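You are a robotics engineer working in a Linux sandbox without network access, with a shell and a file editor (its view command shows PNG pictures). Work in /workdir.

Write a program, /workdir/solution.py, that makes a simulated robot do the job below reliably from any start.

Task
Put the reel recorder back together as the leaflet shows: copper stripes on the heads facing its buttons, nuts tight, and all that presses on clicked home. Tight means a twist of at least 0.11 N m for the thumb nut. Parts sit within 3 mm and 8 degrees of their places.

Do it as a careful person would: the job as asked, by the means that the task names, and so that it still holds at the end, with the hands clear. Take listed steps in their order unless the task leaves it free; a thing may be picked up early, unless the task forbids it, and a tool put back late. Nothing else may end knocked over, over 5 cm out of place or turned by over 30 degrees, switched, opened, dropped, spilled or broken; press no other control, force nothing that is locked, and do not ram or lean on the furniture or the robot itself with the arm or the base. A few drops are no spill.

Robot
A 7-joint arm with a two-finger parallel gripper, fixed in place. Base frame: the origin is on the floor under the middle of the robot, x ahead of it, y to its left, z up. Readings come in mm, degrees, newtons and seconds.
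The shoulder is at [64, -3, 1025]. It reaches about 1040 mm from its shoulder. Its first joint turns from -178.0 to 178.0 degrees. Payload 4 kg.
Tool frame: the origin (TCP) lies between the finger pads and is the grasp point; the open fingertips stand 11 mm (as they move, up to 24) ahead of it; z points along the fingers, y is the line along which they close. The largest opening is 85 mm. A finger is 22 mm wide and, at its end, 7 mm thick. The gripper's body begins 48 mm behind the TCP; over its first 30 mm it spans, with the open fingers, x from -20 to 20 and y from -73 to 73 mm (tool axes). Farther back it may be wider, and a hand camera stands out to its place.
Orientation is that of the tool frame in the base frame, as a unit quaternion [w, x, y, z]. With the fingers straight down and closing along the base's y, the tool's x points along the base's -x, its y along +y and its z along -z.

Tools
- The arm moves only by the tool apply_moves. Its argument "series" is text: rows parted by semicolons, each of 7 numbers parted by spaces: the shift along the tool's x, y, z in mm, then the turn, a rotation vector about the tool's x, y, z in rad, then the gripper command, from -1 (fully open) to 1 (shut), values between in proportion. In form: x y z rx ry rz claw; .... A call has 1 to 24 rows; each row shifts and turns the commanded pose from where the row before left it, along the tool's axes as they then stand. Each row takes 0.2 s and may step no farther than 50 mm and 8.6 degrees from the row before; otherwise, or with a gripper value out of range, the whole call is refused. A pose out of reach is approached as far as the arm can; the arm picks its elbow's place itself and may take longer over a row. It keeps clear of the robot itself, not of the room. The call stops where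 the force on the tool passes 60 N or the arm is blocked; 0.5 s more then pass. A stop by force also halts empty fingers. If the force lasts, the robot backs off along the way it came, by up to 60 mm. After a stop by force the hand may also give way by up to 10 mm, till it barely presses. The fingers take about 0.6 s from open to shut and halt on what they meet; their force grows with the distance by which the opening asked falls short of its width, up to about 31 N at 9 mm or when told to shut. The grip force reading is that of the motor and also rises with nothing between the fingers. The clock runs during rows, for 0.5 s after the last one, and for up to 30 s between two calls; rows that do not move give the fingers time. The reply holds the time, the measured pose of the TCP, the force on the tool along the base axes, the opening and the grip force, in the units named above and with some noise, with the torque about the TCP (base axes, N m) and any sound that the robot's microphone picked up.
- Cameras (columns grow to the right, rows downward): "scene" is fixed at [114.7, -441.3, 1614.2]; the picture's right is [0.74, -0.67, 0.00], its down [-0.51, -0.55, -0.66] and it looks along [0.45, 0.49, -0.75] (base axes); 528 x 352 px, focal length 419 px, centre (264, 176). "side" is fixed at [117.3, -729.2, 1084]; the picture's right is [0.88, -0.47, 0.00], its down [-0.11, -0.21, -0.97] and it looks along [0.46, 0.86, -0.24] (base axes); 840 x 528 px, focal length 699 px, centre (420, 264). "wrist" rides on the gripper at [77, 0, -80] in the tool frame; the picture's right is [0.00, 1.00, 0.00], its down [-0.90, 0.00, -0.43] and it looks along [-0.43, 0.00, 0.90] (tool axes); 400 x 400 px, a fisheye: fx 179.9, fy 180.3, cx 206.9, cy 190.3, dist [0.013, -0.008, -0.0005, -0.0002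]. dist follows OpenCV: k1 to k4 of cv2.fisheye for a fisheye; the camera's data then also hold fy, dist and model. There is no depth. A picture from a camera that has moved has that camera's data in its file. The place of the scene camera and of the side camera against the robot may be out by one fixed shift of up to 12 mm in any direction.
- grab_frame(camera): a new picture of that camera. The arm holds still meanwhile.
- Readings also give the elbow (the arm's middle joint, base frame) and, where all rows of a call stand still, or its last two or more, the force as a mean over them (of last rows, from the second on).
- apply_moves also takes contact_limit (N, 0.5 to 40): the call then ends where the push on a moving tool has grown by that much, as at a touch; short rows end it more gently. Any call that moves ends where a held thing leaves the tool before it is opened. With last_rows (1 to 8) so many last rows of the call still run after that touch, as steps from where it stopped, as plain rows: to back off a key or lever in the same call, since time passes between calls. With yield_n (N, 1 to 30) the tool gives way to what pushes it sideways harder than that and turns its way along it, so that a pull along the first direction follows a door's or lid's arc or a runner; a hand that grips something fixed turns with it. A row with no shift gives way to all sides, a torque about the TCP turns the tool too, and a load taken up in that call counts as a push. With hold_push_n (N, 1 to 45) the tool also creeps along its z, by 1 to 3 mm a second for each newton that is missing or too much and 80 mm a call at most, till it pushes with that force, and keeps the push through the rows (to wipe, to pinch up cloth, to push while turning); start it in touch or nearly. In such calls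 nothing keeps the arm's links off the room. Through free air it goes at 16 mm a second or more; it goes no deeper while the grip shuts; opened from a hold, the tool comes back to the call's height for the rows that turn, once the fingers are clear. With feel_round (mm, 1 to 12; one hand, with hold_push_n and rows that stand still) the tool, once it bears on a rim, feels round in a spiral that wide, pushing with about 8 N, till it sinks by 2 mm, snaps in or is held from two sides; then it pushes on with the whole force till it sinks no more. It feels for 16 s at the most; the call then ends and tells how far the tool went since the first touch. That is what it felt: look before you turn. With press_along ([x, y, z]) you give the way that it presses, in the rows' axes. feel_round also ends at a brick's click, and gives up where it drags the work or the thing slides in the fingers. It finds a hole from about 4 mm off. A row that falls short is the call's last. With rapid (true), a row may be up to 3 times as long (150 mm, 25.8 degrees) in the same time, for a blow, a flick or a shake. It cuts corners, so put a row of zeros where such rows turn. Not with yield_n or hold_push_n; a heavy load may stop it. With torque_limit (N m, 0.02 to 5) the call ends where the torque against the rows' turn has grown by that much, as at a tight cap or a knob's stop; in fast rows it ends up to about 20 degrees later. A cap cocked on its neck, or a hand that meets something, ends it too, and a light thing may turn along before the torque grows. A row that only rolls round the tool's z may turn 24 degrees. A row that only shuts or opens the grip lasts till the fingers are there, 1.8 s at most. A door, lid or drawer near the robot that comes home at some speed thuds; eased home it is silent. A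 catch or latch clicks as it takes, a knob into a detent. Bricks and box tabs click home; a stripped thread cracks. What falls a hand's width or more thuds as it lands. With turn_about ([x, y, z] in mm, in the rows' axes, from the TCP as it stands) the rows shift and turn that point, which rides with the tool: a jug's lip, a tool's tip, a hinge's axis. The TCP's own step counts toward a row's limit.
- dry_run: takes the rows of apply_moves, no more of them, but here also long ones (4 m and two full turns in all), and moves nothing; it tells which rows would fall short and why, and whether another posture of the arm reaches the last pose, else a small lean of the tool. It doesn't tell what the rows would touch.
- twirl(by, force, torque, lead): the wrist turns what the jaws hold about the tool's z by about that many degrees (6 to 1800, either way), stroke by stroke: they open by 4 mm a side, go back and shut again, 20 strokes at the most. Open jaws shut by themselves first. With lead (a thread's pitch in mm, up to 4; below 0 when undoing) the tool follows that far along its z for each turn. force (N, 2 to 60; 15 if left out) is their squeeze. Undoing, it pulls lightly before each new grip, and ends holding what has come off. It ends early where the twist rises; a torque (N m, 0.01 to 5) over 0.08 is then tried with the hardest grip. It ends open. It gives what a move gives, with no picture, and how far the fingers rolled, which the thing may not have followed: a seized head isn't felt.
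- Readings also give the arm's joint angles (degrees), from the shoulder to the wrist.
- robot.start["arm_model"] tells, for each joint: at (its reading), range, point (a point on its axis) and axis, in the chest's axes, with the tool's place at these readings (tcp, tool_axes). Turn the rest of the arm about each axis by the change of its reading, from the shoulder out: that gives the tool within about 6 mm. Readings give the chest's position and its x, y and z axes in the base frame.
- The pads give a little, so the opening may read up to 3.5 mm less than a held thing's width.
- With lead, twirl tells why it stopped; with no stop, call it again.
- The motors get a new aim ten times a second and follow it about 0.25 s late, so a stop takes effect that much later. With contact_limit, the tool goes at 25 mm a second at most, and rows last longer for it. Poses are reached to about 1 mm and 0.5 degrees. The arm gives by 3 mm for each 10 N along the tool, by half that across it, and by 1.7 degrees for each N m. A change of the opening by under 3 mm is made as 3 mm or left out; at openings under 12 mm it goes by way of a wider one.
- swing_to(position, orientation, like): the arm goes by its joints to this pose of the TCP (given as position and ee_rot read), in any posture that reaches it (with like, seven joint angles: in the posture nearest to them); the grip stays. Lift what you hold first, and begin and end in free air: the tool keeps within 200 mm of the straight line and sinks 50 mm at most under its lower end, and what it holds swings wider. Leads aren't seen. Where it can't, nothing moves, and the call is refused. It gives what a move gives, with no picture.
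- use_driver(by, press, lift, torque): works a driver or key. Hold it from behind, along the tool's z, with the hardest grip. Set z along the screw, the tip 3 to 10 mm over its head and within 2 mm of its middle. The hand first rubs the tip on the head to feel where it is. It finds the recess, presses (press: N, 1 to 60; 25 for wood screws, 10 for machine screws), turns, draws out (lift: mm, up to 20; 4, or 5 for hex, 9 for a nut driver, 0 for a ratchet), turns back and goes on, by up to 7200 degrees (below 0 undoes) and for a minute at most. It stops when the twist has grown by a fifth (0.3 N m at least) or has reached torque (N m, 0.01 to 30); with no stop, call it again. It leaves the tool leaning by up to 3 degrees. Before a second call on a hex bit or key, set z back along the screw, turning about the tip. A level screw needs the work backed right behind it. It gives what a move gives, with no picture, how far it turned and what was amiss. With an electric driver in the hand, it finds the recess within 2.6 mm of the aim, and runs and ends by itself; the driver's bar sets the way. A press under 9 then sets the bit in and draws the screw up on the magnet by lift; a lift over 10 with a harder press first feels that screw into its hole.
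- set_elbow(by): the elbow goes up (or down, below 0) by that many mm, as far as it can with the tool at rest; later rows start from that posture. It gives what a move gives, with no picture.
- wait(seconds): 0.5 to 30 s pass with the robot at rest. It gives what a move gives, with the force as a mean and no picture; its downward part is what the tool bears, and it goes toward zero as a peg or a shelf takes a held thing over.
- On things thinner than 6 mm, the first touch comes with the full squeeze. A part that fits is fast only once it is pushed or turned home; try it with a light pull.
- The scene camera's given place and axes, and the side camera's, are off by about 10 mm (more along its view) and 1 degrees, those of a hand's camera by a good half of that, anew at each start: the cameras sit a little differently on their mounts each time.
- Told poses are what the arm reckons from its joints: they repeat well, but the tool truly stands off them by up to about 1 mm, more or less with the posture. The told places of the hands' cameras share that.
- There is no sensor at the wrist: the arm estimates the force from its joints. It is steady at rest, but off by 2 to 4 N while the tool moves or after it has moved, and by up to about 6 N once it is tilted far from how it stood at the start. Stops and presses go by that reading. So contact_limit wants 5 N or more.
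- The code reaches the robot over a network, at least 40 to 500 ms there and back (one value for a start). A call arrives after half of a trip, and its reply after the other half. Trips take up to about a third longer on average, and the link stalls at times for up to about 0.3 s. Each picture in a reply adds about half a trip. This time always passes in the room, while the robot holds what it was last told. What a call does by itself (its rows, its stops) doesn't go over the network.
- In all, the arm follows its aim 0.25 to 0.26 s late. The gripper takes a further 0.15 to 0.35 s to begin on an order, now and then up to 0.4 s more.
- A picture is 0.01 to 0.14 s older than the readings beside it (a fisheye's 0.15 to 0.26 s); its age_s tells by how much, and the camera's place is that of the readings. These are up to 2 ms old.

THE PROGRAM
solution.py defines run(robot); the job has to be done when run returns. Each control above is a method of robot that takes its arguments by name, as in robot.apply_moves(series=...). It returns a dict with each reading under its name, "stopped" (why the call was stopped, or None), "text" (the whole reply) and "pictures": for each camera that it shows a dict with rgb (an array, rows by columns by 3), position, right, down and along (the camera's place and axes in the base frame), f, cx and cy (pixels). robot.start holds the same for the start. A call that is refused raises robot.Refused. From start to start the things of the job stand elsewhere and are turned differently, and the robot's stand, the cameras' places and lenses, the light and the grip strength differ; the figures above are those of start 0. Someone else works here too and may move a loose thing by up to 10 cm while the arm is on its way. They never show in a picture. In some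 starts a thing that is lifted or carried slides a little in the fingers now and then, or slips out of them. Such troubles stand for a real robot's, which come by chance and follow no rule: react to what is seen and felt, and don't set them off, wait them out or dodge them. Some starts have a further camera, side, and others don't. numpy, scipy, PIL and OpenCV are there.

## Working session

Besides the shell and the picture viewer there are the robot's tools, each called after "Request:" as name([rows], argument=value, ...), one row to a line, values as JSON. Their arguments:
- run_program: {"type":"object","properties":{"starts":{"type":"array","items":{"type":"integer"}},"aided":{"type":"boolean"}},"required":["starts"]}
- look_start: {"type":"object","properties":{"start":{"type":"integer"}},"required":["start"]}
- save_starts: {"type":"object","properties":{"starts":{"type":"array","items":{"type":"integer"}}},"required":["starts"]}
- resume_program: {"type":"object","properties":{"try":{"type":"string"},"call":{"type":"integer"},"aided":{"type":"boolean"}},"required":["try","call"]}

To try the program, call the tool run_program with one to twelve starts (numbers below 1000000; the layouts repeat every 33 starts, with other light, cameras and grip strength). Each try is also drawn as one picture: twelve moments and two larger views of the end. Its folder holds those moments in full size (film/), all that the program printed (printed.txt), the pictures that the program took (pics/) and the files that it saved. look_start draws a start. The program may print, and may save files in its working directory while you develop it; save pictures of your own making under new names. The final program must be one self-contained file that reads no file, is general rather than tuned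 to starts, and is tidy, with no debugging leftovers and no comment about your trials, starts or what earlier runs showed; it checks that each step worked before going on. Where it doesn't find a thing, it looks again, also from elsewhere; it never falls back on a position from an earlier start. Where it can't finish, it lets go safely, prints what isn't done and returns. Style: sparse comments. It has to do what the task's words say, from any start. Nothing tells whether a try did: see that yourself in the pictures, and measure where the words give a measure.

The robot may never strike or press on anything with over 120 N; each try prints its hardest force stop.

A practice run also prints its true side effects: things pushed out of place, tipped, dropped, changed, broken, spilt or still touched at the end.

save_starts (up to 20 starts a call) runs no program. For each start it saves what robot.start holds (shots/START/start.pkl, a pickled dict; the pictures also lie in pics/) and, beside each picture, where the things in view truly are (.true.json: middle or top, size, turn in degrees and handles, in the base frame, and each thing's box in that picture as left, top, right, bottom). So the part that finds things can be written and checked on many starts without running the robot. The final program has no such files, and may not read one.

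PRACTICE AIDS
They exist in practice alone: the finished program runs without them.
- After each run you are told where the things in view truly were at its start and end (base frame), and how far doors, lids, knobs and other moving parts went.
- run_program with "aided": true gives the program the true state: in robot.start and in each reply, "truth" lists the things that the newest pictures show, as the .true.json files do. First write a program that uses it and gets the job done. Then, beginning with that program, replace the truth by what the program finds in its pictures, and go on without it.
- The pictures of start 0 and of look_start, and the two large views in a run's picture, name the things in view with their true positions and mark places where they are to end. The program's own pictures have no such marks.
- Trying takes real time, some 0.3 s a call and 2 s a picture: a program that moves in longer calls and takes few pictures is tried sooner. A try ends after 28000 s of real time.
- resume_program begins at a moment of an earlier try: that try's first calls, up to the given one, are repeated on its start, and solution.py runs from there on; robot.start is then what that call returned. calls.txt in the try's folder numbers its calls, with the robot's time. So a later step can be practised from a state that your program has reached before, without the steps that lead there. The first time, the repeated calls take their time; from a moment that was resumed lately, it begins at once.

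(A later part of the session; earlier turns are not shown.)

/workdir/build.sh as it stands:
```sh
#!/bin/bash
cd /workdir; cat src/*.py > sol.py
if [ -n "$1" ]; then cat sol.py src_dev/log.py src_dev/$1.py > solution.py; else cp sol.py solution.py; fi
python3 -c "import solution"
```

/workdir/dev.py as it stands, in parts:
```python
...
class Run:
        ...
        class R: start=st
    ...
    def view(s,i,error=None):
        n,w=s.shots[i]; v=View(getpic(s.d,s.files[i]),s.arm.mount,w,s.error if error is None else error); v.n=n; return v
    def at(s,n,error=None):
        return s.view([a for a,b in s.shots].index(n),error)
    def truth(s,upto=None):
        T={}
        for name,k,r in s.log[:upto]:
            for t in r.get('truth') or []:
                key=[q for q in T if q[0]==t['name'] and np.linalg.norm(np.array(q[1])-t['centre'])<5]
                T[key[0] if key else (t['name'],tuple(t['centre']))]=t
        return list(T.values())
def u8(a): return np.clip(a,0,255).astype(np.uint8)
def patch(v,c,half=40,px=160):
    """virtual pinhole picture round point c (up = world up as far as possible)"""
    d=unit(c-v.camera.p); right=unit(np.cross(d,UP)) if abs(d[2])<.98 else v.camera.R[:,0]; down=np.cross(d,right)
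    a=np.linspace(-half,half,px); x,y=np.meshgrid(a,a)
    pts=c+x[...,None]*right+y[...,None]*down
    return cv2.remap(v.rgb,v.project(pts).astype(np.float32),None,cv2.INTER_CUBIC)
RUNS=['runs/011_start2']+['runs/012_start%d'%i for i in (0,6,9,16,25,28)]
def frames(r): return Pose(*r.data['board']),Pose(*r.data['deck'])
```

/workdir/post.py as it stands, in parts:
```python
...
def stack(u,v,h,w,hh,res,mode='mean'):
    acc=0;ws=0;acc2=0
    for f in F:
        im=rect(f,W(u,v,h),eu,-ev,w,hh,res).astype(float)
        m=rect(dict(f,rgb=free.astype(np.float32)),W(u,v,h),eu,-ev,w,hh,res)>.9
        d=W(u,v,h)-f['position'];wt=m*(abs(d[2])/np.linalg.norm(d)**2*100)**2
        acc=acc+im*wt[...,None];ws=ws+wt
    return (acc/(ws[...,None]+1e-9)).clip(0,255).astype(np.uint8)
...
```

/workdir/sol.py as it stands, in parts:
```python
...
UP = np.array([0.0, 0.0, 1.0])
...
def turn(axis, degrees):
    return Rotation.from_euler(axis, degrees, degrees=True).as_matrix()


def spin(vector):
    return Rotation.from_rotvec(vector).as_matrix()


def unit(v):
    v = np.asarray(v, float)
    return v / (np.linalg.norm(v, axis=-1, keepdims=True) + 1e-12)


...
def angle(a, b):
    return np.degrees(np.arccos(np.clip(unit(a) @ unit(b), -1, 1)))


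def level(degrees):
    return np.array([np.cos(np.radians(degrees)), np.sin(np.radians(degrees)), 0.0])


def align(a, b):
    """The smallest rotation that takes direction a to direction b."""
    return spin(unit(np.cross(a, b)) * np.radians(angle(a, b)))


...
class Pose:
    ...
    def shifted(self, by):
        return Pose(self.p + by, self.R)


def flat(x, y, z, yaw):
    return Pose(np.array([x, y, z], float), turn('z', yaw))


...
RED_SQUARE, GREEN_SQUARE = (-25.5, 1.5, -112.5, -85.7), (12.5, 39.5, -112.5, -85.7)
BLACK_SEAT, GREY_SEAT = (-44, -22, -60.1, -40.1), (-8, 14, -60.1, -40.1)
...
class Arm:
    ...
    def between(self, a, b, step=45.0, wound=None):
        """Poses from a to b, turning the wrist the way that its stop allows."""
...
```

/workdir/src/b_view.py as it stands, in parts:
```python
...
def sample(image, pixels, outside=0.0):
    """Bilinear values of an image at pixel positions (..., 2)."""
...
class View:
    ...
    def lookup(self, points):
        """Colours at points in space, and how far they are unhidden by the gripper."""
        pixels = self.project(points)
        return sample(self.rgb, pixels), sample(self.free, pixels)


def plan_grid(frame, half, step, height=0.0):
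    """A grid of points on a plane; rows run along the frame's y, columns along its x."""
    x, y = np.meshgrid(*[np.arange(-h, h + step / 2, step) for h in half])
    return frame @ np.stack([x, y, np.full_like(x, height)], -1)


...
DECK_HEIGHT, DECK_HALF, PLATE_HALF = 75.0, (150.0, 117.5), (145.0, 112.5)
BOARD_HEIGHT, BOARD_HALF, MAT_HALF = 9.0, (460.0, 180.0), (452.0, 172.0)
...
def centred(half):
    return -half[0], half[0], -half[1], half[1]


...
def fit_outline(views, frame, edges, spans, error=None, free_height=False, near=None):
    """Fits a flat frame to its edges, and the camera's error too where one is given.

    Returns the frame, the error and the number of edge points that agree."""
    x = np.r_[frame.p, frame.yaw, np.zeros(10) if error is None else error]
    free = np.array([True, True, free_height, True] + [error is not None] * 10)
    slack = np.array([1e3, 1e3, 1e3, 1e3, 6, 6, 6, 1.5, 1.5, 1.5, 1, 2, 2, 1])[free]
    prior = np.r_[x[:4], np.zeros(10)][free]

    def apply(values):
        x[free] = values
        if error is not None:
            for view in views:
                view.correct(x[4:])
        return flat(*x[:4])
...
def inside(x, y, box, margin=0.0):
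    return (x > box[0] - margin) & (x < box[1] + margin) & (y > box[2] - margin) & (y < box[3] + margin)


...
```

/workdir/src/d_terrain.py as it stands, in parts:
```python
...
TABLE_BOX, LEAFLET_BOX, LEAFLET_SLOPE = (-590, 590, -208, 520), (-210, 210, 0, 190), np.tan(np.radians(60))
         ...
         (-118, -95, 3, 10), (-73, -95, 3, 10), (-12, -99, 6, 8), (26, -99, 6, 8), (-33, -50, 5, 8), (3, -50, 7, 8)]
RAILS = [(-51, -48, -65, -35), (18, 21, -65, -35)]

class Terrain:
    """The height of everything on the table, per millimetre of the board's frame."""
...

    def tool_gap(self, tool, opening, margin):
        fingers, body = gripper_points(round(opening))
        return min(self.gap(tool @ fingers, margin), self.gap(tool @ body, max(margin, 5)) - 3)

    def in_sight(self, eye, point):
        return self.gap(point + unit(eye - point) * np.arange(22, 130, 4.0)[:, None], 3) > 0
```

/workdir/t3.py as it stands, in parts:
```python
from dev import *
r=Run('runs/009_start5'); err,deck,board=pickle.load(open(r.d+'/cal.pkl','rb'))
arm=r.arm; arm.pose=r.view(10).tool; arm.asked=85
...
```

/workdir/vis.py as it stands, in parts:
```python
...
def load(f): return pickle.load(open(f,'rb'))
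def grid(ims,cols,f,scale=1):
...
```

View /workdir/v/a.png

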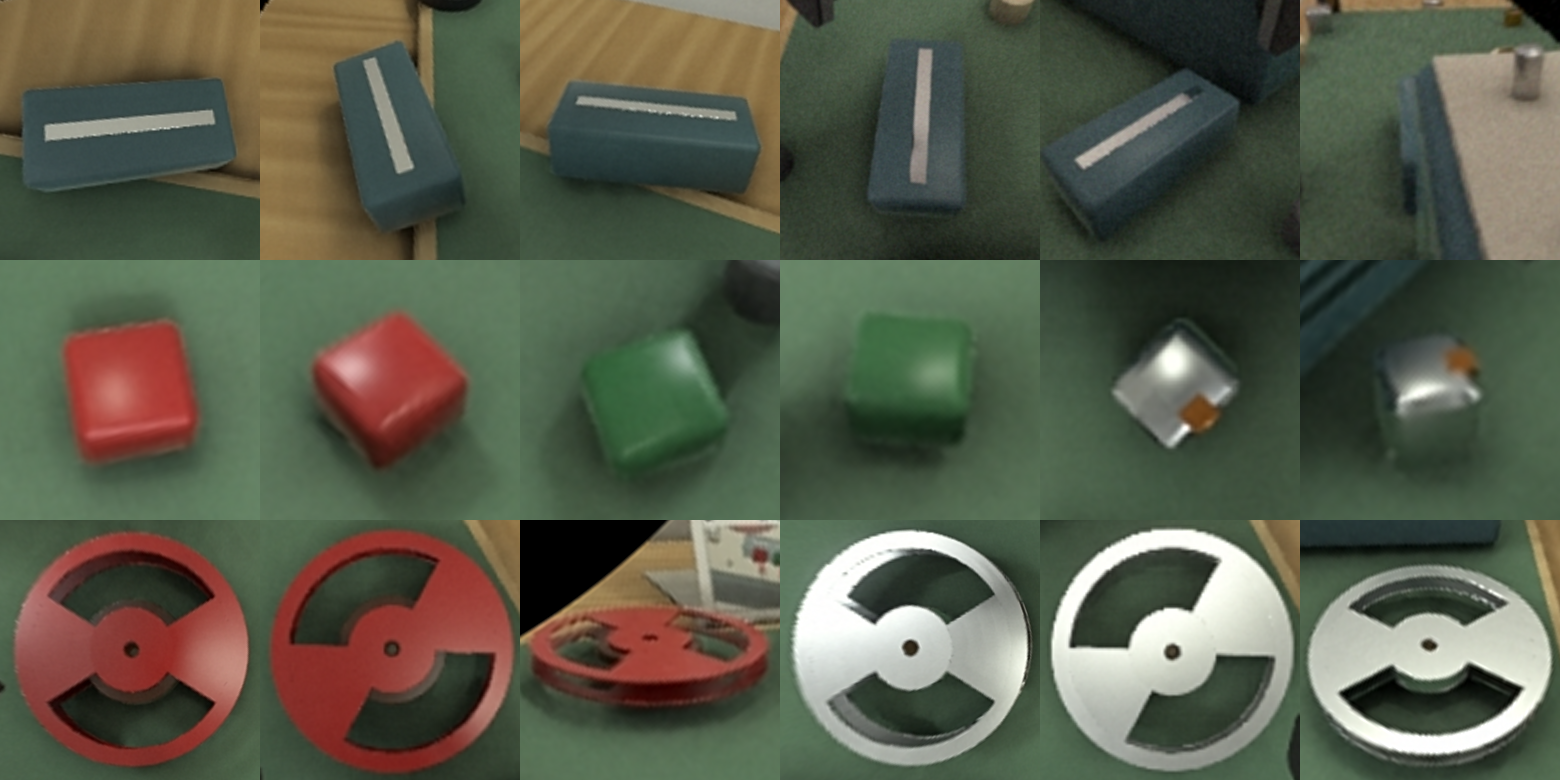

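```bash
cd /workdir && cat > src/c_parts.py <<'E'

# ---------------------------------------------------------------- the parts

# A colour is (log red/green, log blue/green, log brightness), with the mat's brightness as zero.
MAT, TABLE, BORDER, PLATE, WALL, ROOM = range(6)
BACKDROPS = np.array([(-0.2, -0.24, 0.0), (0.21, -0.42, 0.25), (0.14, -0.33, 0.39),
                      (0.0, -0.15, 0.62), (-0.4, 0.05, -0.55), (0.0, -0.1, 0.2)], np.float32)
# Mean colour and its spread where a surface faces the light, then where it is turned away.
MATERIALS = {
    'black': [(0.0, 0.0, -0.7), (0.06, 0.06, 0.25), (0.0, -0.03, -1.05), (0.08, 0.08, 0.25)],
    'grey': [(0.0, 0.0, -0.1), (0.05, 0.05, 0.15), (-0.03, -0.03, -0.55), (0.06, 0.06, 0.2)],
    'cream': [(0.08, -0.3, 0.55), (0.05, 0.08, 0.15), (0.06, -0.35, 0.25), (0.08, 0.08, 0.2)],
    'teal': [(-0.35, 0.05, -0.1), (0.08, 0.06, 0.2), (-0.35, 0.0, -0.45), (0.08, 0.08, 0.2)],
    'red': [(1.0, -0.03, -0.15), (0.25, 0.07, 0.25), (1.0, -0.05, -0.5), (0.25, 0.1, 0.25)],
    'green': [(-0.65, -0.55, -0.25), (0.15, 0.12, 0.2), (-0.7, -0.65, -0.65), (0.15, 0.15, 0.25)],
    'stripe': [(0.0, -0.07, 0.6), (0.06, 0.06, 0.25), (0.0, -0.1, 0.3), (0.1, 0.1, 0.3)],
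    'hole': [(0.1, -0.25, -1.0), (0.2, 0.25, 0.5), (0.1, -0.25, -1.0), (0.2, 0.25, 0.5)],
    'chrome': [(0.0, -0.03, 0.75), (0.05, 0.05, 0.3), (0.0, -0.25, -0.1), (0.2, 0.15, 0.35)],
    'brass': [(0.25, -1.2, 0.1), (0.1, 0.3, 0.35), (0.25, -1.1, -0.6), (0.2, 0.4, 0.4)],
    'copper': [(0.55, -0.8, 0.0), (0.15, 0.25, 0.35), (0.45, -0.8, -0.6), (0.25, 0.3, 0.4)],
}
METALS = ('chrome', 'brass', 'copper')


@dataclass(eq=False)
class Kind:
    """A sort of part: a cylinder or a box with round edges, its origin in the middle, z toward its top."""
    name: str
    size: tuple
    round: bool
    edge: float
    paint: object
    symmetry: int = 0

    def __post_init__(self):
        self.half = np.array(self.size) / 2
        self.radius = np.linalg.norm(self.half[::2] if self.round else self.half)

    @lru_cache(None)
    def surface(self, count):
        """Even samples of the outside: points, normals, materials, and the area of each."""
        (a, b, c), faces = self.half, []
        total = 2 * np.pi * a * (a + 2 * c) if self.round else 8 * (a * b + b * c + a * c)

        def lattice(area):
            i = np.arange(int(count * area / total)) + 0.5
            return i / len(i), i * 0.6180339887 % 1

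        if self.round:
            s, t = lattice(4 * np.pi * a * c)
            faces.append(np.c_[a * np.cos(2 * np.pi * t), a * np.sin(2 * np.pi * t), c * (2 * s - 1)])
            s, t = lattice(np.pi * a * a)
            disc = a * np.sqrt(s)[:, None] * np.c_[np.cos(2 * np.pi * t), np.sin(2 * np.pi * t)]
            faces += [np.c_[disc, np.full(len(disc), z)] for z in (c, -c)]
        else:
            for axis, side in product(range(3), (1, -1)):
                s, t = lattice(4 * a * b * c / self.half[axis])
                faces.append(np.insert(np.c_[2 * s - 1, 2 * t - 1], axis, side, axis=1) * self.half)
        points = np.vstack(faces)
        core = np.clip(points, self.edge - self.half, self.half - self.edge)
        if self.round:
            core[:, :2] = unit(points[:, :2]) * np.minimum(np.hypot(*points[:, :2].T), a - self.edge)[:, None]
        normals = unit(points - core)
        points = core + normals * self.edge
        materials = np.array([self.paint(x, y, z, np.hypot(x, y)) for x, y, z in points])
        solid = materials != ''
        return points[solid].astype(np.float32), normals[solid].astype(np.float32), materials[solid], total / count

    @property
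    def cloud(self):
        return self.surface(int(self.radius ** 2 * 3))[0]


def paint_head(body):
    return lambda x, y, z, r: 'copper' if abs(x) < 3.2 and y < -3 and z > -6 else body


def paint_reel(flange):
    return lambda x, y, z, r: 'hole' if r < 4.2 else '' if 23 < r < 52 and abs(x) > r / 2 else flange


ERASE_HEAD = Kind('erase head', (20, 18, 20), False, 2.5, paint_head('black'), 1)
PLAY_HEAD = Kind('play head', (20, 18, 20), False, 2.5, paint_head('chrome'), 1)
COVER = Kind('head cover', (78, 36, 26), False, 2.5,
             lambda x, y, z, r: 'stripe' if abs(x) < 31 and abs(y) < 3 and z > 0 else 'teal', 2)
GUIDE = Kind('guide roller', (18, 18, 12), True, 0.5, lambda x, y, z, r: 'hole' if r < 3.2 else 'brass')
PINCH = Kind('pinch roller', (24, 24, 12), True, 1.0,
             lambda x, y, z, r: 'hole' if r < 3.2 else 'brass' if r < 5.8 else 'black')
NUT = Kind('thumb nut', (22, 22, 12), True, 1.0, lambda x, y, z, r: 'hole' if r < 3.2 and z < 0 else 'chrome')
REEL_TABLE = Kind('reel table', (46, 46, 10), True, 0.8, lambda x, y, z, r: 'hole' if r < 4.2 else 'black')
FULL_REEL = Kind('full reel', (127, 127, 12), True, 0.3, paint_reel('red'), 2)
EMPTY_REEL = Kind('empty reel', (127, 127, 12), True, 0.3, paint_reel('chrome'), 2)
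KEEPER = Kind('reel keeper', (20, 20, 20), True, 1.5, lambda x, y, z, r: 'hole' if r < 4.2 and z < 0 else 'grey')
RED_CAP = Kind('red cap', (23, 23, 14), False, 2.5, lambda x, y, z, r: 'hole' if r < 5 and z < 0 else 'red', 4)
GREEN_CAP = Kind('green cap', (23, 23, 14), False, 2.5, lambda x, y, z, r: 'hole' if r < 5 and z < 0 else 'green', 4)
KNOB = Kind('knob', (24, 24, 17), True, 1.5,
            lambda x, y, z, r: 'brass' if r < 8 and z > 0 else 'hole' if r < 3.2 else 'cream')

# The leaflet's order: the part, and the place of its foot in the deck's frame.
STEPS = [(ERASE_HEAD, (-33, -50, 0)), (PLAY_HEAD, (3, -50, 0)), (COVER, (-15, -50, 0)),
         (GUIDE, (-115, -43, 4)), (GUIDE, (115, -43, 4)), (PINCH, (60, -60, 4)),
         (NUT, (-115, -43, 16)), (NUT, (115, -43, 16)), (NUT, (60, -60, 16)),
         (REEL_TABLE, (-70, 45, 0)), (REEL_TABLE, (70, 45, 0)), (FULL_REEL, (-70, 45, 10)), (EMPTY_REEL, (70, 45, 10)),
         (KEEPER, (-70, 45, 22)), (KEEPER, (70, 45, 22)), (RED_CAP, (-12, -99, 0)), (GREEN_CAP, (26, -99, 0)),
         (KNOB, (-118, -95, 0)), (KNOB, (-73, -95, 0))]


@dataclass(eq=False)
class Part:
    kind: Kind
    pose: Pose
    score: float = 0.0
    match: float = 0.0

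    @property
    def cloud(self):
        return self.pose @ self.kind.cloud
E
cat > src/f_seeing.py <<'E'

# ---------------------------------------------------------------- seeing parts

def tones(rgb):
    logs = np.log(rgb + 6)
    return np.stack([logs[..., 0] - logs[..., 1], logs[..., 2] - logs[..., 1], logs.mean(-1)], -1)


def likelihood(deviation, spread):
    """The log likelihood of a colour, with heavy tails and a floor for colours that nothing explains."""
    density = (1 + ((deviation / spread) ** 2).sum(-1) / 8) ** -5.5 / (14 * np.prod(spread, -1))
    return np.log(density + 0.08)


class Glimpse:
    """What a view shows round one spot, as a small pinhole picture weighed against the bare table."""

    def __init__(self, view, terrain, centre, half, step=0.7, others=()):
        self.view, self.half = view, int(half / step)
        self.range = np.linalg.norm(centre - view.camera.p)
        self.camera = Pose(view.camera.p, align(view.camera.R[:, 2], centre - view.camera.p) @ view.camera.R)
        self.focal, self.weight = self.range / step, (view.focal[0] / self.range) ** 2
        rays = plan_grid(Pose(np.zeros(3), self.camera.R), (self.half, self.half), 1, self.focal)
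        rgb, self.free = view.lookup(view.camera.p + rays)
        self.colour = tones(rgb) - terrain.tint(view)
        behind = terrain.backdrop(view.camera.p, rays)
        expected, room = BACKDROPS[behind], behind == ROOM
        if room.any():
            expected[room] = np.median(self.colour[room], 0)
        blur = self.range / view.focal[0] / step
        expected = cv2.GaussianBlur(expected, (0, 0), blur)
        deviation = self.colour - expected
        plain = (np.linalg.norm(deviation[..., :2], axis=-1) < 0.08) & (self.free > 0.5) & ~room
        light = np.r_[np.median(deviation[plain, :2], 0), np.percentile(deviation[plain, 2], 60)] if plain.mean() > 0.05 else 0
        self.colour, deviation = self.colour - light, deviation - light
        change = cv2.morphologyEx(expected, cv2.MORPH_GRADIENT, np.ones((2 * int(blur + 1) + 1,) * 2))
        shadow = np.clip(-deviation[..., 2:], 0, 1)
        spread = [0.04, 0.04, 0.12] + 0.35 * change + shadow * [0.07, 0.07, 0.3] + room[..., None] * [0.05, 0.05, 0.3]
        self.bare = likelihood(deviation, spread)
        for other in others:
            if np.linalg.norm(other.pose.p - centre) < other.kind.radius + 2 * half:
                pixels = self.project(other.cloud)
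                cv2.fillConvexPoly(self.free, cv2.convexHull(np.round(pixels).astype(np.int32)), 0)
        self.stacks = {}

    def project(self, points):
        local = self.camera.inverse @ points
        return local[..., :2] * self.focal / np.maximum(local[..., 2:], 10) + self.half

    def evidence(self, material):
        """Per pixel, how much likelier the lit and the unlit material are than the bare table."""
        lit, lit_spread, unlit, unlit_spread = np.array(MATERIALS[material])
        odds = np.dstack([likelihood(self.colour - lit, lit_spread), likelihood(self.colour - unlit, unlit_spread)])
        odds = np.maximum(odds, odds[..., ::-1] - 2) - self.bare[..., None]
        return (3 * np.tanh(odds / 4) * self.free[..., None]).astype(np.float32)

    def score(self, kind, places, turns, count):
        """The evidence for a part at each of many poses."""
        points, normals, materials, area = kind.surface(count)
        names, index = np.unique(materials, return_inverse=True)
        key, size = tuple(names), 2 * self.half + 1
        if key not in self.stacks:
            self.stacks[key] = np.vstack([self.evidence(name) for name in names])
        offset = ((places - self.camera.p) @ self.camera.R).astype(np.float32)
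        local = (self.camera.R.T @ turns).astype(np.float32) @ points.T + offset[..., None]
        scale = np.float32(self.focal) / local[:, 2]
        column, row = [np.clip(local[:, i] * scale + self.half, 0, size - 1) for i in (0, 1)]
        odds = cv2.remap(self.stacks[key], column, row + (index * size).astype(np.float32), cv2.INTER_LINEAR)
        to_eye = unit(self.camera.p - places).astype(np.float32)
        facing = (to_eye[:, None] @ turns.astype(np.float32))[:, 0] @ normals.T
        upward = turns[:, 2].astype(np.float32) @ normals.T
        mirrored = 2 * facing * upward - to_eye[:, 2:]
        lit = np.clip(np.where(np.isin(names, METALS)[index], 2 * mirrored + 0.3, 1.3 * upward - 0.1), 0, 1)
        return (np.maximum(facing, 0) * (odds[..., 1] + lit * (odds[..., 0] - odds[..., 1]))).sum(1) * area * self.weight

    def area(self, kind, pose):
        """How much of a part is in the picture."""
        points, normals, _, area = kind.surface(300)
        facing = np.maximum(normals @ pose.R.T @ unit(self.camera.p - pose.p), 0)
        return facing @ sample(self.free, self.project(pose @ points)) * area * self.weight


def climb(value, places, turns, spread, rounds, rng, keep=8, brood=120):
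    """Random search for the poses of highest value; spread holds the first shifts (3) and turns (3)."""
    values = value(places, turns)
    for shrink in np.geomspace(1, 0.2, rounds):
        best = np.argsort(-values)[:keep]
        parents = rng.choice(best, brood)
        change = rng.normal(size=(brood, 6)) * spread * shrink * rng.choice([0, 0.4, 1, 1], (brood, 6))
        young = places[parents] + change[:, :3], spin(np.radians(change[:, 3:])) @ turns[parents]
        values = np.r_[values[best], value(*young)]
        places, turns = np.vstack([places[best], young[0]]), np.vstack([turns[best], young[1]])
    best = values.argmax()
    return values[best], Pose(places[best], turns[best])


def fit_part(kind, glimpses, terrain, near, within, detail=1200):
    """The resting pose near a place that best explains the glimpses."""
    rng = np.random.default_rng(0)
    lifts = (PEDESTAL, 0) if kind in (FULL_REEL, EMPTY_REEL) else (0,)
    standing, lying = [np.eye(3)], [turn('x', 90)] + [turn('x', -90), turn('y', 90), turn('y', -90)] * (not kind.round)
    postures = [(standing, 0, lift, 1.0) for lift in lifts] + [(standing, 22, 0, 0.92)]
    if kind.radius < 20:
        postures += [(lying, 0, 0, 0.92), ([turn('x', 180)], 0, 0, 0.8), (lying, 15, 0, 0.85)]

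    def valuer(lean, lift, count):
        def value(places, turns):
            sunk = terrain.settle(kind, places, turns, lean > 0)
            places[:, 2] += lift
            score = sum(glimpse.score(kind, places, turns, count) for glimpse in glimpses)
            return score - abs(score) * np.clip((sunk - lift) / 10, 0, 0.6)
        return value

    found = []
    for bases, lean, lift, trust in postures:
        count = 200 if kind.round and bases is standing and not lean else 600
        turns = spin(rng.uniform(0, 2 * np.pi, (count, 1)) * UP) @ np.array(bases)[rng.integers(len(bases), size=count)]
        turns = spin(np.radians(rng.normal(size=(count, 3)) * [lean, lean, 0])) @ turns
        places = near + rng.uniform(-within, within, (count, 3)) * [1, 1, 0]
        spread = np.array([2.5, 2.5, 0, lean / 2, lean / 2, 20])
        score, pose = climb(valuer(lean, lift, 260), places, turns, spread, 6, rng)
        trust *= 0.9 if lean and not terrain.uneven(pose.p, kind.radius) else 1
        found.append((score * trust, pose, lean, lift, trust, spread))
    found.sort(key=lambda option: -option[0])
    parts = []
    for score, pose, lean, lift, trust, spread in found[:3]:
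        if not parts or score > 0.85 * found[0][0]:
            score, pose = climb(valuer(lean, lift, detail), pose.p[None], pose.R[None], spread / 3, 6, rng, 4, 60)
            area = sum(glimpse.area(kind, pose) for glimpse in glimpses)
            parts.append(Part(kind, pose, score * trust, score / (area + 20)))
    return max(parts, key=lambda part: part.score)
E
python3 - <<'E'
import re
s=open('/workdir/src/d_terrain.py').read()
s=s.replace('''RAILS = [''','''PEDESTAL = 12.0
RAILS = [''')
s=s.replace('''    def tool_gap(''','''    def settle(self, kind, places, turns, leaning):
        """Lowers parts onto the ground, and tells how far they then stick in a step."""
        points = kind.surface(150)[0] @ turns.transpose(0, 2, 1)
        cells, _ = self.cells(places[:, None] + points * [0.9, 0.9, 1])
        resting = (self.ground[cells] - points[..., 2]).max(1)
        level_on = self.ground[self.cells(places)[0]] - points[..., 2].min(1)
        places[:, 2] = self.board.p[2] + (resting if leaning else level_on)
        return resting + self.board.p[2] - places[:, 2]

    def uneven(self, point, radius):
        ring = point + radius * np.array([level(a) for a in range(0, 360, 30)])
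        return np.ptp(self.ground[self.cells(ring)[0]]) > 0

    def backdrop(self, eye, rays):
        """What the rays would meet with no part on the table."""
        def meets(frame, height, box):
            start, along = frame.inverse @ eye, rays @ frame.R
            far = (height - start[2]) / np.minimum(along[..., 2], -1e-6)
            return inside(start[0] + far * along[..., 0], start[1] + far * along[..., 1], box) & (far > 0)

        behind = np.full(rays.shape[:-1], ROOM)
        behind[meets(self.board, -BOARD_HEIGHT, TABLE_BOX)] = TABLE
        behind[meets(self.board, 0, centred(BOARD_HALF))] = BORDER
        behind[meets(self.board, 0, centred(MAT_HALF))] = MAT
        for depth in np.linspace(0, DECK_HEIGHT, 6):
            behind[meets(self.deck, -depth, centred(DECK_HALF))] = WALL
        behind[meets(self.deck, 0, centred(PLATE_HALF))] = PLATE
        return behind

    @lru_cache(64)
    def tint(self, view):
        """A view's exposure and colour cast, from the surfaces of known colour."""
        rays = plan_grid(Pose(np.zeros(3), view.camera.R), (1.2, 1.2), 0.03, 1)
        behind = self.backdrop(view.camera.p, rays)
        rgb, free = view.lookup(view.camera.p + rays)
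        known = (free > 0.5) & (behind < WALL)
        return np.median((tones(rgb) - BACKDROPS[behind])[known], 0) if known.sum() > 50 else np.array([0, 0, 4.6])

    def tool_gap(''')
open('/workdir/src/d_terrain.py','w').write(s)
s=open('/workdir/src/b_view.py').read()
s=s.replace("1e3, 6, 6, 6, 1.5","1e3, 6, 6, 12, 1.5")
open('/workdir/src/b_view.py','w').write(s)
E
./build.sh; cat >> dev.py <<'E'
KINDS={'reel table':REEL_TABLE,'full tape reel':FULL_REEL,'empty tape reel':EMPTY_REEL,'guide roller':GUIDE,'pinch roller':PINCH,'reel keeper':KEEPER,'control knob':KNOB,'thumb nut':NUT,'erase head':ERASE_HEAD,'play head':PLAY_HEAD}
def terr(r):
    board,deck=frames(r); return Terrain(board,deck,board@flat(0,200,-9,0))
def draw(v,part,half=None,px=130,text=None):
    c=part.pose.p; half=half or part.kind.radius*1.1+12
    im=u8(patch(v,c,half,px)).copy()
    d=unit(c-v.camera.p); right=unit(np.cross(d,UP)) if abs(d[2])<.98 else v.camera.R[:,0]; down=np.cross(d,right); D=np.linalg.norm(c-v.camera.p)
    def pr(P):
        q=P-v.camera.p; return (np.c_[q@right,q@down]*D/(q@d)[:,None]/half+1)*(px-1)/2
    pts,nrm,_,_=part.kind.surface(3000); P=part.pose@pts
    for sel,col in ((slice(None),(255,0,255)),(nrm[:,2]>.99,(0,255,255))):
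        cv2.polylines(im,[cv2.convexHull(np.round(pr(P[sel])*16).astype(np.int32))],True,col,1,cv2.LINE_AA,4)
    if not part.kind.round: cv2.circle(im,tuple(np.round(pr((part.pose@[0,-part.kind.half[1],part.kind.half[2]])[None])[0]).astype(int)),2,(255,255,0),-1)
    cv2.putText(im,text or '%s %.1f %d'%(part.kind.name[:7],part.match,part.pose.tilt),(2,10),0,.35,(255,255,0)); return im
E
cat > t8.py <<'E'
from dev import *
from multiprocessing import Pool
def one(d):
    r=Run(d); T=terr(r); ims=[]; out=[]; res=[]
    groups={}
    for n,name,c in r.data['marks']: groups.setdefault((name,tuple(c)),[]).append(n)
    tr={(t['name'],tuple(t['centre'])):t for t in r.truth()}
    for (name,c),ns in groups.items():
        c=np.array(c); k=KINDS[name]; V=[r.at(n) for n in ns]; t0=time.time()
        G=[Glimpse(v,T,c,k.radius+16,.7 if k.radius<40 else 1.2) for v in V]
        p=fit_part(k,G,T,c+[2,-3,0],6); t=tr[(name,tuple(c))]
        e=p.pose.p-c; res.append((ns,name,p.pose,p.match,e,t))
        out.append('%-16s e %s tilt %3d/%3d m %.1f  %.1fs'%(name,e.round(1),p.pose.tilt,t['tilt'],p.match,time.time()-t0))
        ims+=[draw(v,p) for v in V]
    return ims,out,res
if __name__=='__main__':
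    with Pool(2) as P: R=P.map(one,[RUNS[int(i)] for i in sys.argv[1]])
    if len(R)==1: print('\n'.join(R[0][1]))
    else: pickle.dump([x[2] for x in R],open('fits.pkl','wb'))
    grid(sum([x[0] for x in R],[])[:108],12,'v/a.png')
E
export OMP_NUM_THREADS=1; python3 t8.py 1
```

```text
control knob     e [ 0.6 -0.4 -0.6] tilt  25/ 28 m 1.4  0.2s
reel table       e [ 1.2 -0.6  0.1] tilt   0/  0 m 1.9  0.1s
reel keeper      e [0.9 0.  0.1] tilt   0/  0 m 2.2  0.1s
thumb nut        e [1.1 0.1 0.1] tilt   0/  0 m 1.6  0.2s
guide roller     e [1.3 1.2 1.1] tilt  89/ 90 m 1.1  0.2s
full tape reel   e [ 0.7 -0.6  0.1] tilt   0/  0 m 1.7  0.1s
erase head       e [ 0.2 -0.2 -1.8] tilt  17/ 28 m 1.0  0.2s
control knob     e [0.7 0.  0.6] tilt   0/  0 m 1.6  0.2s
thumb nut        e [ 0.7 -0.9  0.1] tilt   0/  0 m 1.6  0.1s
pinch roller     e [-0.8 -0.3 -0.3] tilt  30/ 36 m 1.1  0.1s
empty tape reel  e [-0.1 -1.2  0.1] tilt   0/  0 m 2.6  0.1s
reel keeper      e [ 0.6 -1.1  0.1] tilt   0/  0 m 2.0  0.1s
guide roller     e [ 0.4 -0.8  0.1] tilt   0/  0 m 1.5  0.1s
reel table       e [-0.5 -1.6 -0.8] tilt  17/ 18 m 1.9  0.1s
thumb nut        e [-1.7  1.2  4.4] tilt  56/ 85 m 0.9  0.2s
```

View /workdir/v/a.png

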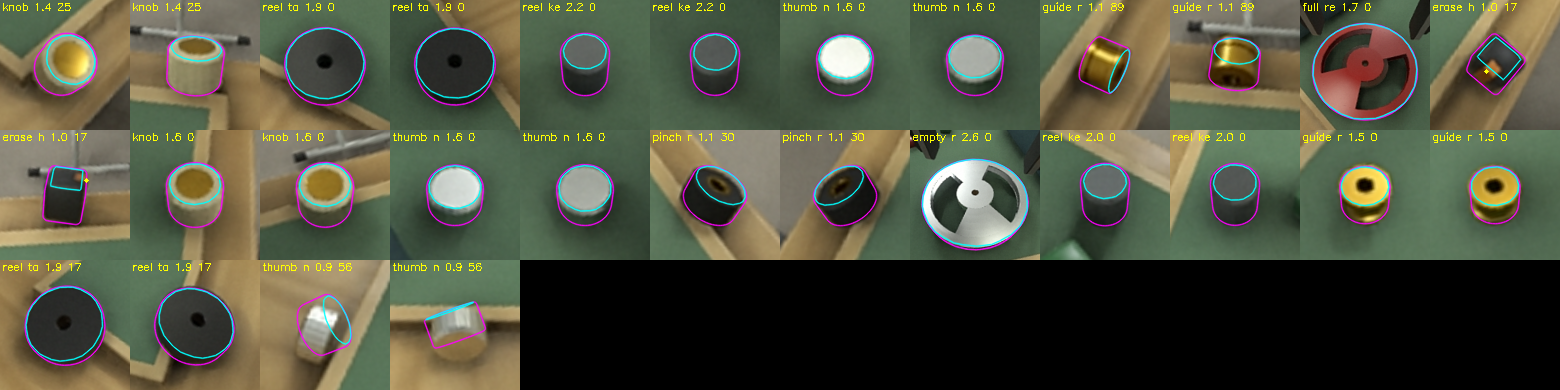

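```bash
cd /workdir && export OMP_NUM_THREADS=1; python3 t8.py 0123456; cat > t9.py <<'E'
from dev import *
F=pickle.load(open('fits.pkl','rb')); S={}
for d,res in zip(RUNS,F):
    r=Run(d); T=terr(r); E=[]
    for ns,name,pose,m,e,t in res:
        bad=abs(pose.tilt-t['tilt'])>7 or np.linalg.norm(e)>2.6
        if bad: print(d[4:],name,e.round(1),int(pose.tilt),t['tilt'],round(m,1))
        if t['tilt']==0 and not bad: E.append(e)
        if bad and len(sys.argv)<2 or m<.4: continue
        k=KINDS[name]; pts,nrm,mat,area=k.surface(1500)
        for n in ns:
            v=r.at(n); g=Glimpse(v,T,pose.p,k.radius+16,.7 if k.radius<40 else 1.2)
            P=pose@pts; N=nrm@pose.R.T; e_=unit(v.camera.p-pose.p); f=N@e_; px=g.project(P); col=sample(g.colour.astype(np.float32),px)
            lit=np.clip(np.where(np.isin(mat,METALS),2*(2*f*N[:,2]-e_[2])+.3,1.3*N[:,2]-.1),0,1)
            lab=np.zeros(g.free.shape,np.uint8); cv2.fillConvexPoly(lab,cv2.convexHull(np.round(px).astype(np.int32)),1)
            inner=sample(cv2.distanceTransform(lab,cv2.DIST_L2,3),px)>1.5
            for mname in set(mat):
                for j,sel in enumerate((lit>.75,lit<.25)):
                    ok=(mat==mname)&sel&(f>.25)&inner&(sample(g.free,px)>.9)
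                    S.setdefault((mname,name,j),[]).append(col[ok])
    print(d,'upright err mean',np.mean(E,0),'sd',np.std(E,0))
for key in sorted(S):
    X=np.vstack(S[key])
    if len(X)>30: lo,md,hi=np.percentile(X,[16,50,84],axis=0); print('%-8s %-16s %s n=%5d'%(key[0],key[1],'lit  ' if key[2]==0 else 'unlit',len(X)),md,(hi-lo)/2)
E
python3 t9.py
```

```text
/011_start2 control knob [ 4.4 -3.5  5.4] 107 0 -2.8
runs/011_start2 upright err mean [0.31 0.45 0.18] sd [0.55 0.65 0.14]
/012_start0 erase head [ 0.2 -0.2 -1.8] 17 28 1.0
/012_start0 thumb nut [-1.7  1.2  4.4] 56 85 0.9
runs/012_start0 upright err mean [ 0.68 -0.57  0.16] sd [0.37 0.48 0.16]
runs/012_start6 upright err mean [0.13 0.3  0.28] sd [0.42 0.34 0.19]
runs/012_start9 upright err mean [ 0.05 -0.29  0.44] sd [0.36 0.45 0.17]
/012_start16 thumb nut [-0.9  1.8  5.2] 91 0 -0.0
runs/012_start16 upright err mean [-0.07 -0.18  0.18] sd [0.25 0.24 0.19]
runs/012_start25 upright err mean [-0.37  0.14  0.42] sd [0.32 0.38 0.14]
runs/012_start28 upright err mean [-0.23 -0.15  0.47] sd [0.36 0.36 0.14]
black    erase head       lit   n= 2460 [ 0.01 -0.06 -0.45] [0.05 0.06 0.18]
black    erase head       unlit n= 2857 [-0.09 -0.2  -0.94] [0.1  0.06 0.31]
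black    pinch roller     lit   n= 3691 [ 0.03 -0.11 -0.74] [0.07 0.11 0.16]
black    pinch roller     unlit n= 2393 [-0.04 -0.18 -1.4 ] [0.11 0.09 0.36]
black    reel table       lit   n=13493 [ 0.02 -0.06 -0.48] [0.02 0.03 0.16]
black    reel table       unlit n= 2077 [ 0.1  -0.23 -0.82] [0.15 0.09 0.23]
brass    control knob     lit   n= 2898 [ 0.25 -1.01  0.16] [0.05 0.25 0.22]
brass    control knob     unlit n=  276 [ 0.42 -1.11 -0.55] [0.08 0.4  0.2 ]
brass    guide roller     lit   n= 6857 [ 0.23 -0.97  0.13] [0.06 0.17 0.31]
brass    guide roller     unlit n= 7330 [ 0.21 -1.01 -0.54] [0.07 0.46 0.44]
brass    pinch roller     lit   n=  732 [ 0.21 -0.68 -0.49] [0.03 0.16 0.28]
chrome   empty tape reel  lit   n= 2644 [ 0.01 -0.05  0.79] [0.01 0.02 0.29]
chrome   empty tape reel  unlit n=  160 [ 0.01 -0.07  0.55] [0.02 0.02 0.38]
chrome   play head        lit   n=  380 [ 0.02 -0.06  0.53] [0.02 0.04 0.25]
chrome   play head        unlit n=  424 [-0.16 -0.25 -0.29] [0.16 0.07 0.28]
chrome   thumb nut        lit   n=12439 [ 0.01 -0.05  0.74] [0.02 0.03 0.26]
chrome   thumb nut        unlit n= 8377 [-0.07 -0.23 -0.14] [0.18 0.09 0.32]
copper   erase head       lit   n=  273 [ 0.39 -0.54  0.07] [0.08 0.15 0.25]
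copper   erase head       unlit n=  215 [ 0.18 -0.56 -0.64] [0.14 0.19 0.14]
copper   play head        lit   n=   51 [ 0.36 -0.53  0.39] [0.11 0.24 0.24]
copper   play head        unlit n=   65 [ 0.24 -0.73 -0.81] [0.14 0.27 0.18]
cream    control knob     lit   n= 4247 [ 0.07 -0.24  0.57] [0.02 0.03 0.1 ]
cream    control knob     unlit n= 5599 [ 0.06 -0.29 -0.02] [0.06 0.03 0.21]
grey     reel keeper      lit   n= 6547 [-0.01 -0.03  0.1 ] [0.01 0.02 0.11]
grey     reel keeper      unlit n= 7638 [-0.03 -0.09 -0.58] [0.05 0.04 0.25]
hole     guide roller     lit   n=  984 [ 0.32 -1.3  -1.1 ] [0.08 0.23 0.67]
hole     guide roller     unlit n=  123 [ 0.47 -1.3  -1.26] [0.05 0.21 0.26]
hole     pinch roller     lit   n=  378 [ 0.26 -1.14 -1.31] [0.08 0.24 0.58]
hole     reel keeper      unlit n=   88 [ 0.01 -0.09 -1.11] [0.05 0.04 0.31]
hole     reel table       lit   n=  392 [ 0.11 -0.17 -1.47] [0.13 0.11 0.52]
red      full tape reel   lit   n= 2637 [ 0.74 -0.07  0.06] [0.24 0.04 0.3 ]
red      full tape reel   unlit n=  139 [ 0.78 -0.13 -0.18] [0.19 0.04 0.3 ]
```

```bash
cd /workdir && export OMP_NUM_THREADS=1; python3 - <<'E'
import re
s=open('src/c_parts.py').read()
a=s.index("MATERIALS = {"); b=s.index("METALS =")
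s=s[:a]+'''MATERIALS = {
    'black': [(0.02, -0.07, -0.55), (0.04, 0.05, 0.2), (0.0, -0.2, -1.0), (0.12, 0.09, 0.33)],
    'grey': [(-0.01, -0.03, 0.08), (0.03, 0.035, 0.14), (-0.03, -0.09, -0.55), (0.05, 0.05, 0.25)],
    'cream': [(0.07, -0.25, 0.55), (0.03, 0.04, 0.13), (0.06, -0.29, 0.0), (0.055, 0.04, 0.22)],
    'teal': [(-0.35, 0.05, -0.1), (0.08, 0.06, 0.2), (-0.35, 0.0, -0.45), (0.08, 0.08, 0.2)],
    'red': [(0.8, -0.07, 0.0), (0.25, 0.05, 0.3), (0.9, -0.12, -0.4), (0.25, 0.08, 0.3)],
    'green': [(-0.65, -0.55, -0.25), (0.15, 0.12, 0.2), (-0.7, -0.65, -0.65), (0.15, 0.15, 0.25)],
    'stripe': [(0.01, -0.07, 0.6), (0.05, 0.05, 0.25), (0.0, -0.1, 0.3), (0.1, 0.1, 0.3)],
    'hole': [(0.15, -0.6, -1.3), (0.18, 0.55, 0.5), (0.15, -0.5, -1.2), (0.2, 0.5, 0.45)],
    'chrome': [(0.01, -0.05, 0.72), (0.03, 0.035, 0.28), (-0.03, -0.23, -0.15), (0.2, 0.12, 0.35)],
    'brass': [(0.24, -0.97, 0.05), (0.06, 0.22, 0.35), (0.25, -1.05, -0.55), (0.11, 0.42, 0.42)],
    'copper': [(0.43, -0.6, 0.1), (0.1, 0.17, 0.28), (0.25, -0.65, -0.65), (0.17, 0.22, 0.25)],
}
'''+s[b:]
s=s.replace("MAT, TABLE, BORDER, PLATE, WALL, ROOM = range(6)","MAT, TABLE, BORDER, PLATE, WALL, ROOM, PRINT = range(7)")
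s=s.replace("(0.0, -0.1, 0.2)], np.float32)","(0.0, -0.1, 0.2), (0.0, -0.15, 0.3)], np.float32)")
open('src/c_parts.py','w').write(s)
s=open('src/d_terrain.py').read()
a=s.index("    def settle("); b=s.index("    def backdrop(")
s=s[:a]+'''    def settle(self, kind, places, turns, leaning):
        """Lowers parts onto the ground, and tells by how many millimetres each is from a true rest."""
        points = kind.surface(300 if leaning else 100)[0] @ turns.transpose(0, 2, 1)
        under = self.ground[self.cells(places[:, None] + points * [0.92, 0.92, 1])[0]]
        resting, depth = (under - points[..., 2]).max(1), -points[..., 2].min(1)
        if leaning:
            places[:, 2] = self.board.p[2] + resting
            on_step = np.where(under > under.min(1, keepdims=True), under - points[..., 2], -99).max(1)
            return np.maximum(abs(on_step - under.min(1) - depth) - 1, 0)
        places[:, 2] = self.board.p[2] + self.ground[self.cells(places)[0]] + depth
        return resting + self.board.p[2] - places[:, 2]

'''+s[b:]
s=s.replace('''        behind[meets(self.deck, 0, centred(PLATE_HALF))] = PLATE
''','''        behind[meets(self.deck, 0, centred(PLATE_HALF))] = PLATE
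        if (behind == PLATE).any():
            for box in (RED_SQUARE, GREEN_SQUARE, BLACK_SEAT, GREY_SEAT):
                behind[meets(self.deck, 0, np.add(box, (-1, 1, -1, 1)))] = PRINT
''')
open('src/d_terrain.py','w').write(s)
s=open('src/f_seeing.py').read()
s=s.replace('''        expected, room = BACKDROPS[behind], behind == ROOM
''','''        expected, room = BACKDROPS[behind], behind == ROOM
        self.free[behind == PRINT] = 0
''')
s=s.replace('''        self.bare = likelihood(deviation, spread)
        for other in others:
            if np.linalg.norm(other.pose.p - centre) < other.kind.radius + 2 * half:
                pixels = self.project(other.cloud)
                cv2.fillConvexPoly(self.free, cv2.convexHull(np.round(pixels).astype(np.int32)), 0)
        self.stacks = {}
''','''        self.bare = likelihood(deviation, spread)
        self.ignore(other for other in others if np.linalg.norm(other.pose.p - centre) < other.kind.radius + 2 * half)

    def ignore(self, parts):
        for part in parts:
            cv2.fillConvexPoly(self.free, cv2.convexHull(np.round(self.project(part.cloud)).astype(np.int32)), 0)
        self.stacks = {}
''')
s=s.replace('''        return (3 * np.tanh''','''        if material == 'chrome':
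            odds[..., 1] = np.logaddexp(odds[..., 1], 0) - 0.4
        return (3 * np.tanh''')
s=s.replace("np.clip((sunk - lift) / 10, 0, 0.6)","np.clip((sunk - lift) / 20, 0, 0.25 if lean else 0.5)")
s=s.replace("        trust *= 0.9 if lean and not terrain.uneven(pose.p, kind.radius) else 1\n","")
s=s.replace("[(standing, 22, 0, 0.92)]","[(standing, 22, 0, 0.95)]").replace("(lying, 0, 0, 0.92)","(lying, 0, 0, 0.95)")
s+='''

def best_views(views, terrain, point, count):
    """The nearest views that show a point unhidden."""
    ring = point + np.array([level(a) * 10 for a in range(0, 360, 90)])
    clear = [view for view in views if view.lookup(ring)[1].min() > 0.5 and terrain.shows(view.camera.p, point)]
    clear.sort(key=lambda view: np.linalg.norm(view.camera.p - point) * (1 + angle(view.camera.p - point, UP) / 150))
    return clear[:count]


def find_parts(views, terrain, wanted, known):
    """Looks for the wanted kinds all over the views, the big ones first."""
    found, wide = [], []
    for view in views:
        ahead = unit(view.camera.R[:, 2] - UP)
        middle = view.camera.p + ahead * (terrain.board.p[2] - view.camera.p[2]) / ahead[2]
        far = np.linalg.norm(middle - view.camera.p)
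        wide.append(Glimpse(view, terrain, middle, 1.5 * far, far / 150, known))
    floor = plan_grid(terrain.board.shifted(terrain.board.R[:, 1] * 90), (TABLE_BOX[1], 306), 3)
    floor[..., 2] += terrain.ground[terrain.cells(floor)[0]]
    for least, most in ((60, 99), (20, 60), (0, 20)):
        kinds = [kind for kind in wanted if least < kind.radius <= most]
        options = []
        for spot, likely in hot_spots(wide, floor, kinds):
            views_of = best_views(views, terrain, spot, 3)
            half = max(kind.radius for kind in likely) + 20
            glimpses = [Glimpse(view, terrain, spot, half, half / 45, known + found) for view in views_of]
            if glimpses:
                fits = {kind: fit_part(kind, glimpses, terrain, spot, 5 + kind.radius / 6, 600) for kind in likely}
                options.append((fits, sum(glimpse.weight for glimpse in glimpses)))
        chosen = assign(options, kinds)
        for glimpse in wide:
            glimpse.ignore(chosen)
        found += chosen
    return found


def hot_spots(wide, floor, kinds):
    """Places where the colours of these kinds gather, each with the kinds that it may be."""
    peaks = []
    for kind in dict.fromkeys(kinds):
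        points = floor + UP * (0.75 * kind.size[2] + PEDESTAL * (kind.radius > 60))
        total, weight = 0.0, 0.05
        for glimpse in wide:
            pixels = glimpse.project(points)
            near = (200 / np.linalg.norm(points - glimpse.camera.p, axis=-1)) ** 4
            total = total + near * sample(glimpse.signs(kind.body), pixels)
            weight = weight + near * sample(glimpse.free, pixels)
        heat = cv2.GaussianBlur(total / weight, (0, 0), kind.radius / 7)
        tops = np.argwhere((heat == ndimage.maximum_filter(heat, int(kind.radius / 3) * 2 + 1)) & (heat > 0.25))
        tops = sorted(map(tuple, tops), key=lambda top: -heat[top])[:kinds.count(kind) + (6 if kind.radius < 20 else 2)]
        peaks += [(heat[top], points[top], kind) for top in tops]
    spots = []
    for _, point, kind in sorted(peaks, key=lambda peak: -peak[0]):
        same = [likely for spot, likely in spots if np.linalg.norm((spot - point)[:2]) < 9]
        if same:
            same[0].append(kind)
        else:
            spots.append((point, [kind]))
    return spots


def assign(options, kinds):
    """Shares the spots out among the kinds so that most is explained and no two parts overlap."""
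    gains = np.array([[fits[kind].score / weight if kind in fits and fits[kind].match > LEAST_MATCH else 0
                       for kind in kinds] for fits, weight in options]).reshape(len(options), len(kinds))
    while True:
        pairs = sorted(zip(*linear_sum_assignment(-gains)), key=lambda pair: -gains[pair])
        parts = [(pair, options[pair[0]][0][kinds[pair[1]]]) for pair in pairs if gains[pair] > 0]
        clashes = [pair for i, (pair, part) in enumerate(parts) for _, other in parts[:i]
                   if np.linalg.norm(part.pose.p - other.pose.p) < 0.75 * (part.kind.half[1] + other.kind.half[1])]
        if not clashes:
            return [part for _, part in parts]
        gains[clashes[0][0], [kind is kinds[clashes[0][1]] for kind in kinds]] = 0
'''
s=s.replace('''    def score(self, kind''','''    def signs(self, material):
        if material not in self.stacks:
            self.stacks[material] = np.maximum(self.evidence(material)[..., 0], 0)
        return self.stacks[material]

    def score(self, kind''')
s=s.replace("def tones(","LEAST_MATCH = 0.3\n\n\ndef tones(")
open('src/f_seeing.py','w').write(s)
s=open('src/c_parts.py').read()
s=s.replace('''        self.radius = np.linalg.norm(self.half[::2] if self.round else self.half)
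''','''        self.radius = np.linalg.norm(self.half[::2] if self.round else self.half)
        self.body = self.paint(0, self.half[1], 0, self.half[1])
''')
open('src/c_parts.py','w').write(s)
s=open('src/d_terrain.py').read()
s=s.replace('''    def in_sight(''','''    def shows(self, eye, point):
        """Whether neither the deck nor the leaflet stands between."""
        cells, z = self.cells(point + (eye - point) * np.linspace(0.08, 1, 60)[:, None])
        return (z > self.fixed[cells]).all()

    def in_sight(''')
open('src/d_terrain.py','w').write(s)
E
./build.sh; cat > t10.py <<'E'
from dev import *
from multiprocessing import Pool
def one(d):
    r=Run(d); 
    if 'board' in r.data: T=terr(r)
    else:
        r.error,deck,board=pickle.load(open(d+'/cal.pkl','rb')); T=Terrain(board,deck,board@flat(0,200,-9,0))
    V=[r.view(i) for i in range(11,21)]; t0=time.time()
    P=find_parts(V,T,[k for k,_ in STEPS],[]); out='%s %d parts %.0fs'%(d,len(P),time.time()-t0)
    for t in r.truth(r.shots[20][0]):
        if t['name'] in KINDS:
            m=[p for p in P if p.kind is KINDS[t['name']] and np.linalg.norm(p.pose.p-t['centre'])<10]
            if not m: out+='\n  MISSING %s %s %s'%(t['name'],t['centre'],t['tilt'])
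            elif abs(m[0].pose.tilt-t['tilt'])>10 or np.linalg.norm(m[0].pose.p-t['centre'])>3: out+='\n  off %s %s tilt %d/%d m %.1f'%(t['name'],(m[0].pose.p-t['centre']).round(1),m[0].pose.tilt,t['tilt'],m[0].match)
    P.sort(key=lambda p:[k for k,_ in STEPS].index(p.kind))
    ims=[draw(best_views(V,T,p.pose.p,1)[0],p,px=100) for p in P]; ims+=[ims[0]*0]*(19-len(ims))
    return ims,out,[(p.kind.name,p.pose,p.match) for p in P]
ALL=RUNS+['runs/009_start%d'%i for i in (5,14,24)]
if __name__=='__main__':
    with Pool(2) as P: R=P.map(one,[ALL[int(i)] for i in sys.argv[1]],1)
    for x in R: print(x[1])
    pickle.dump([x[2] for x in R],open('surv.pkl','wb'))
    grid(sum([x[0] for x in R],[]),19,'v/a.png')
E
python3 t10.py 0123456789
```

```text
multiprocessing.pool.RemoteTraceback: 
"""
Traceback (most recent call last):
  File "/workdir/t10.py", line 16, in one
    ims=[draw(best_views(V,T,p.pose.p,1)[0],p,px=100) for p in P]; ims+=[ims[0]*0]*(19-len(ims))
              ~~~~~~~~~~~~~~~~~~~~~~~~~~^^^
IndexError: list index out of range
"""

The above exception was the direct cause of the following exception:

Traceback (most recent call last):
  File "/workdir/t10.py", line 20, in <module>
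    with Pool(2) as P: R=P.map(one,[ALL[int(i)] for i in sys.argv[1]],1)
                         ~~~~~^^^^^^^^^^^^^^^^^^^^^^^^^^^^^^^^^^^^^^^^^^
IndexError: list index out of range
```

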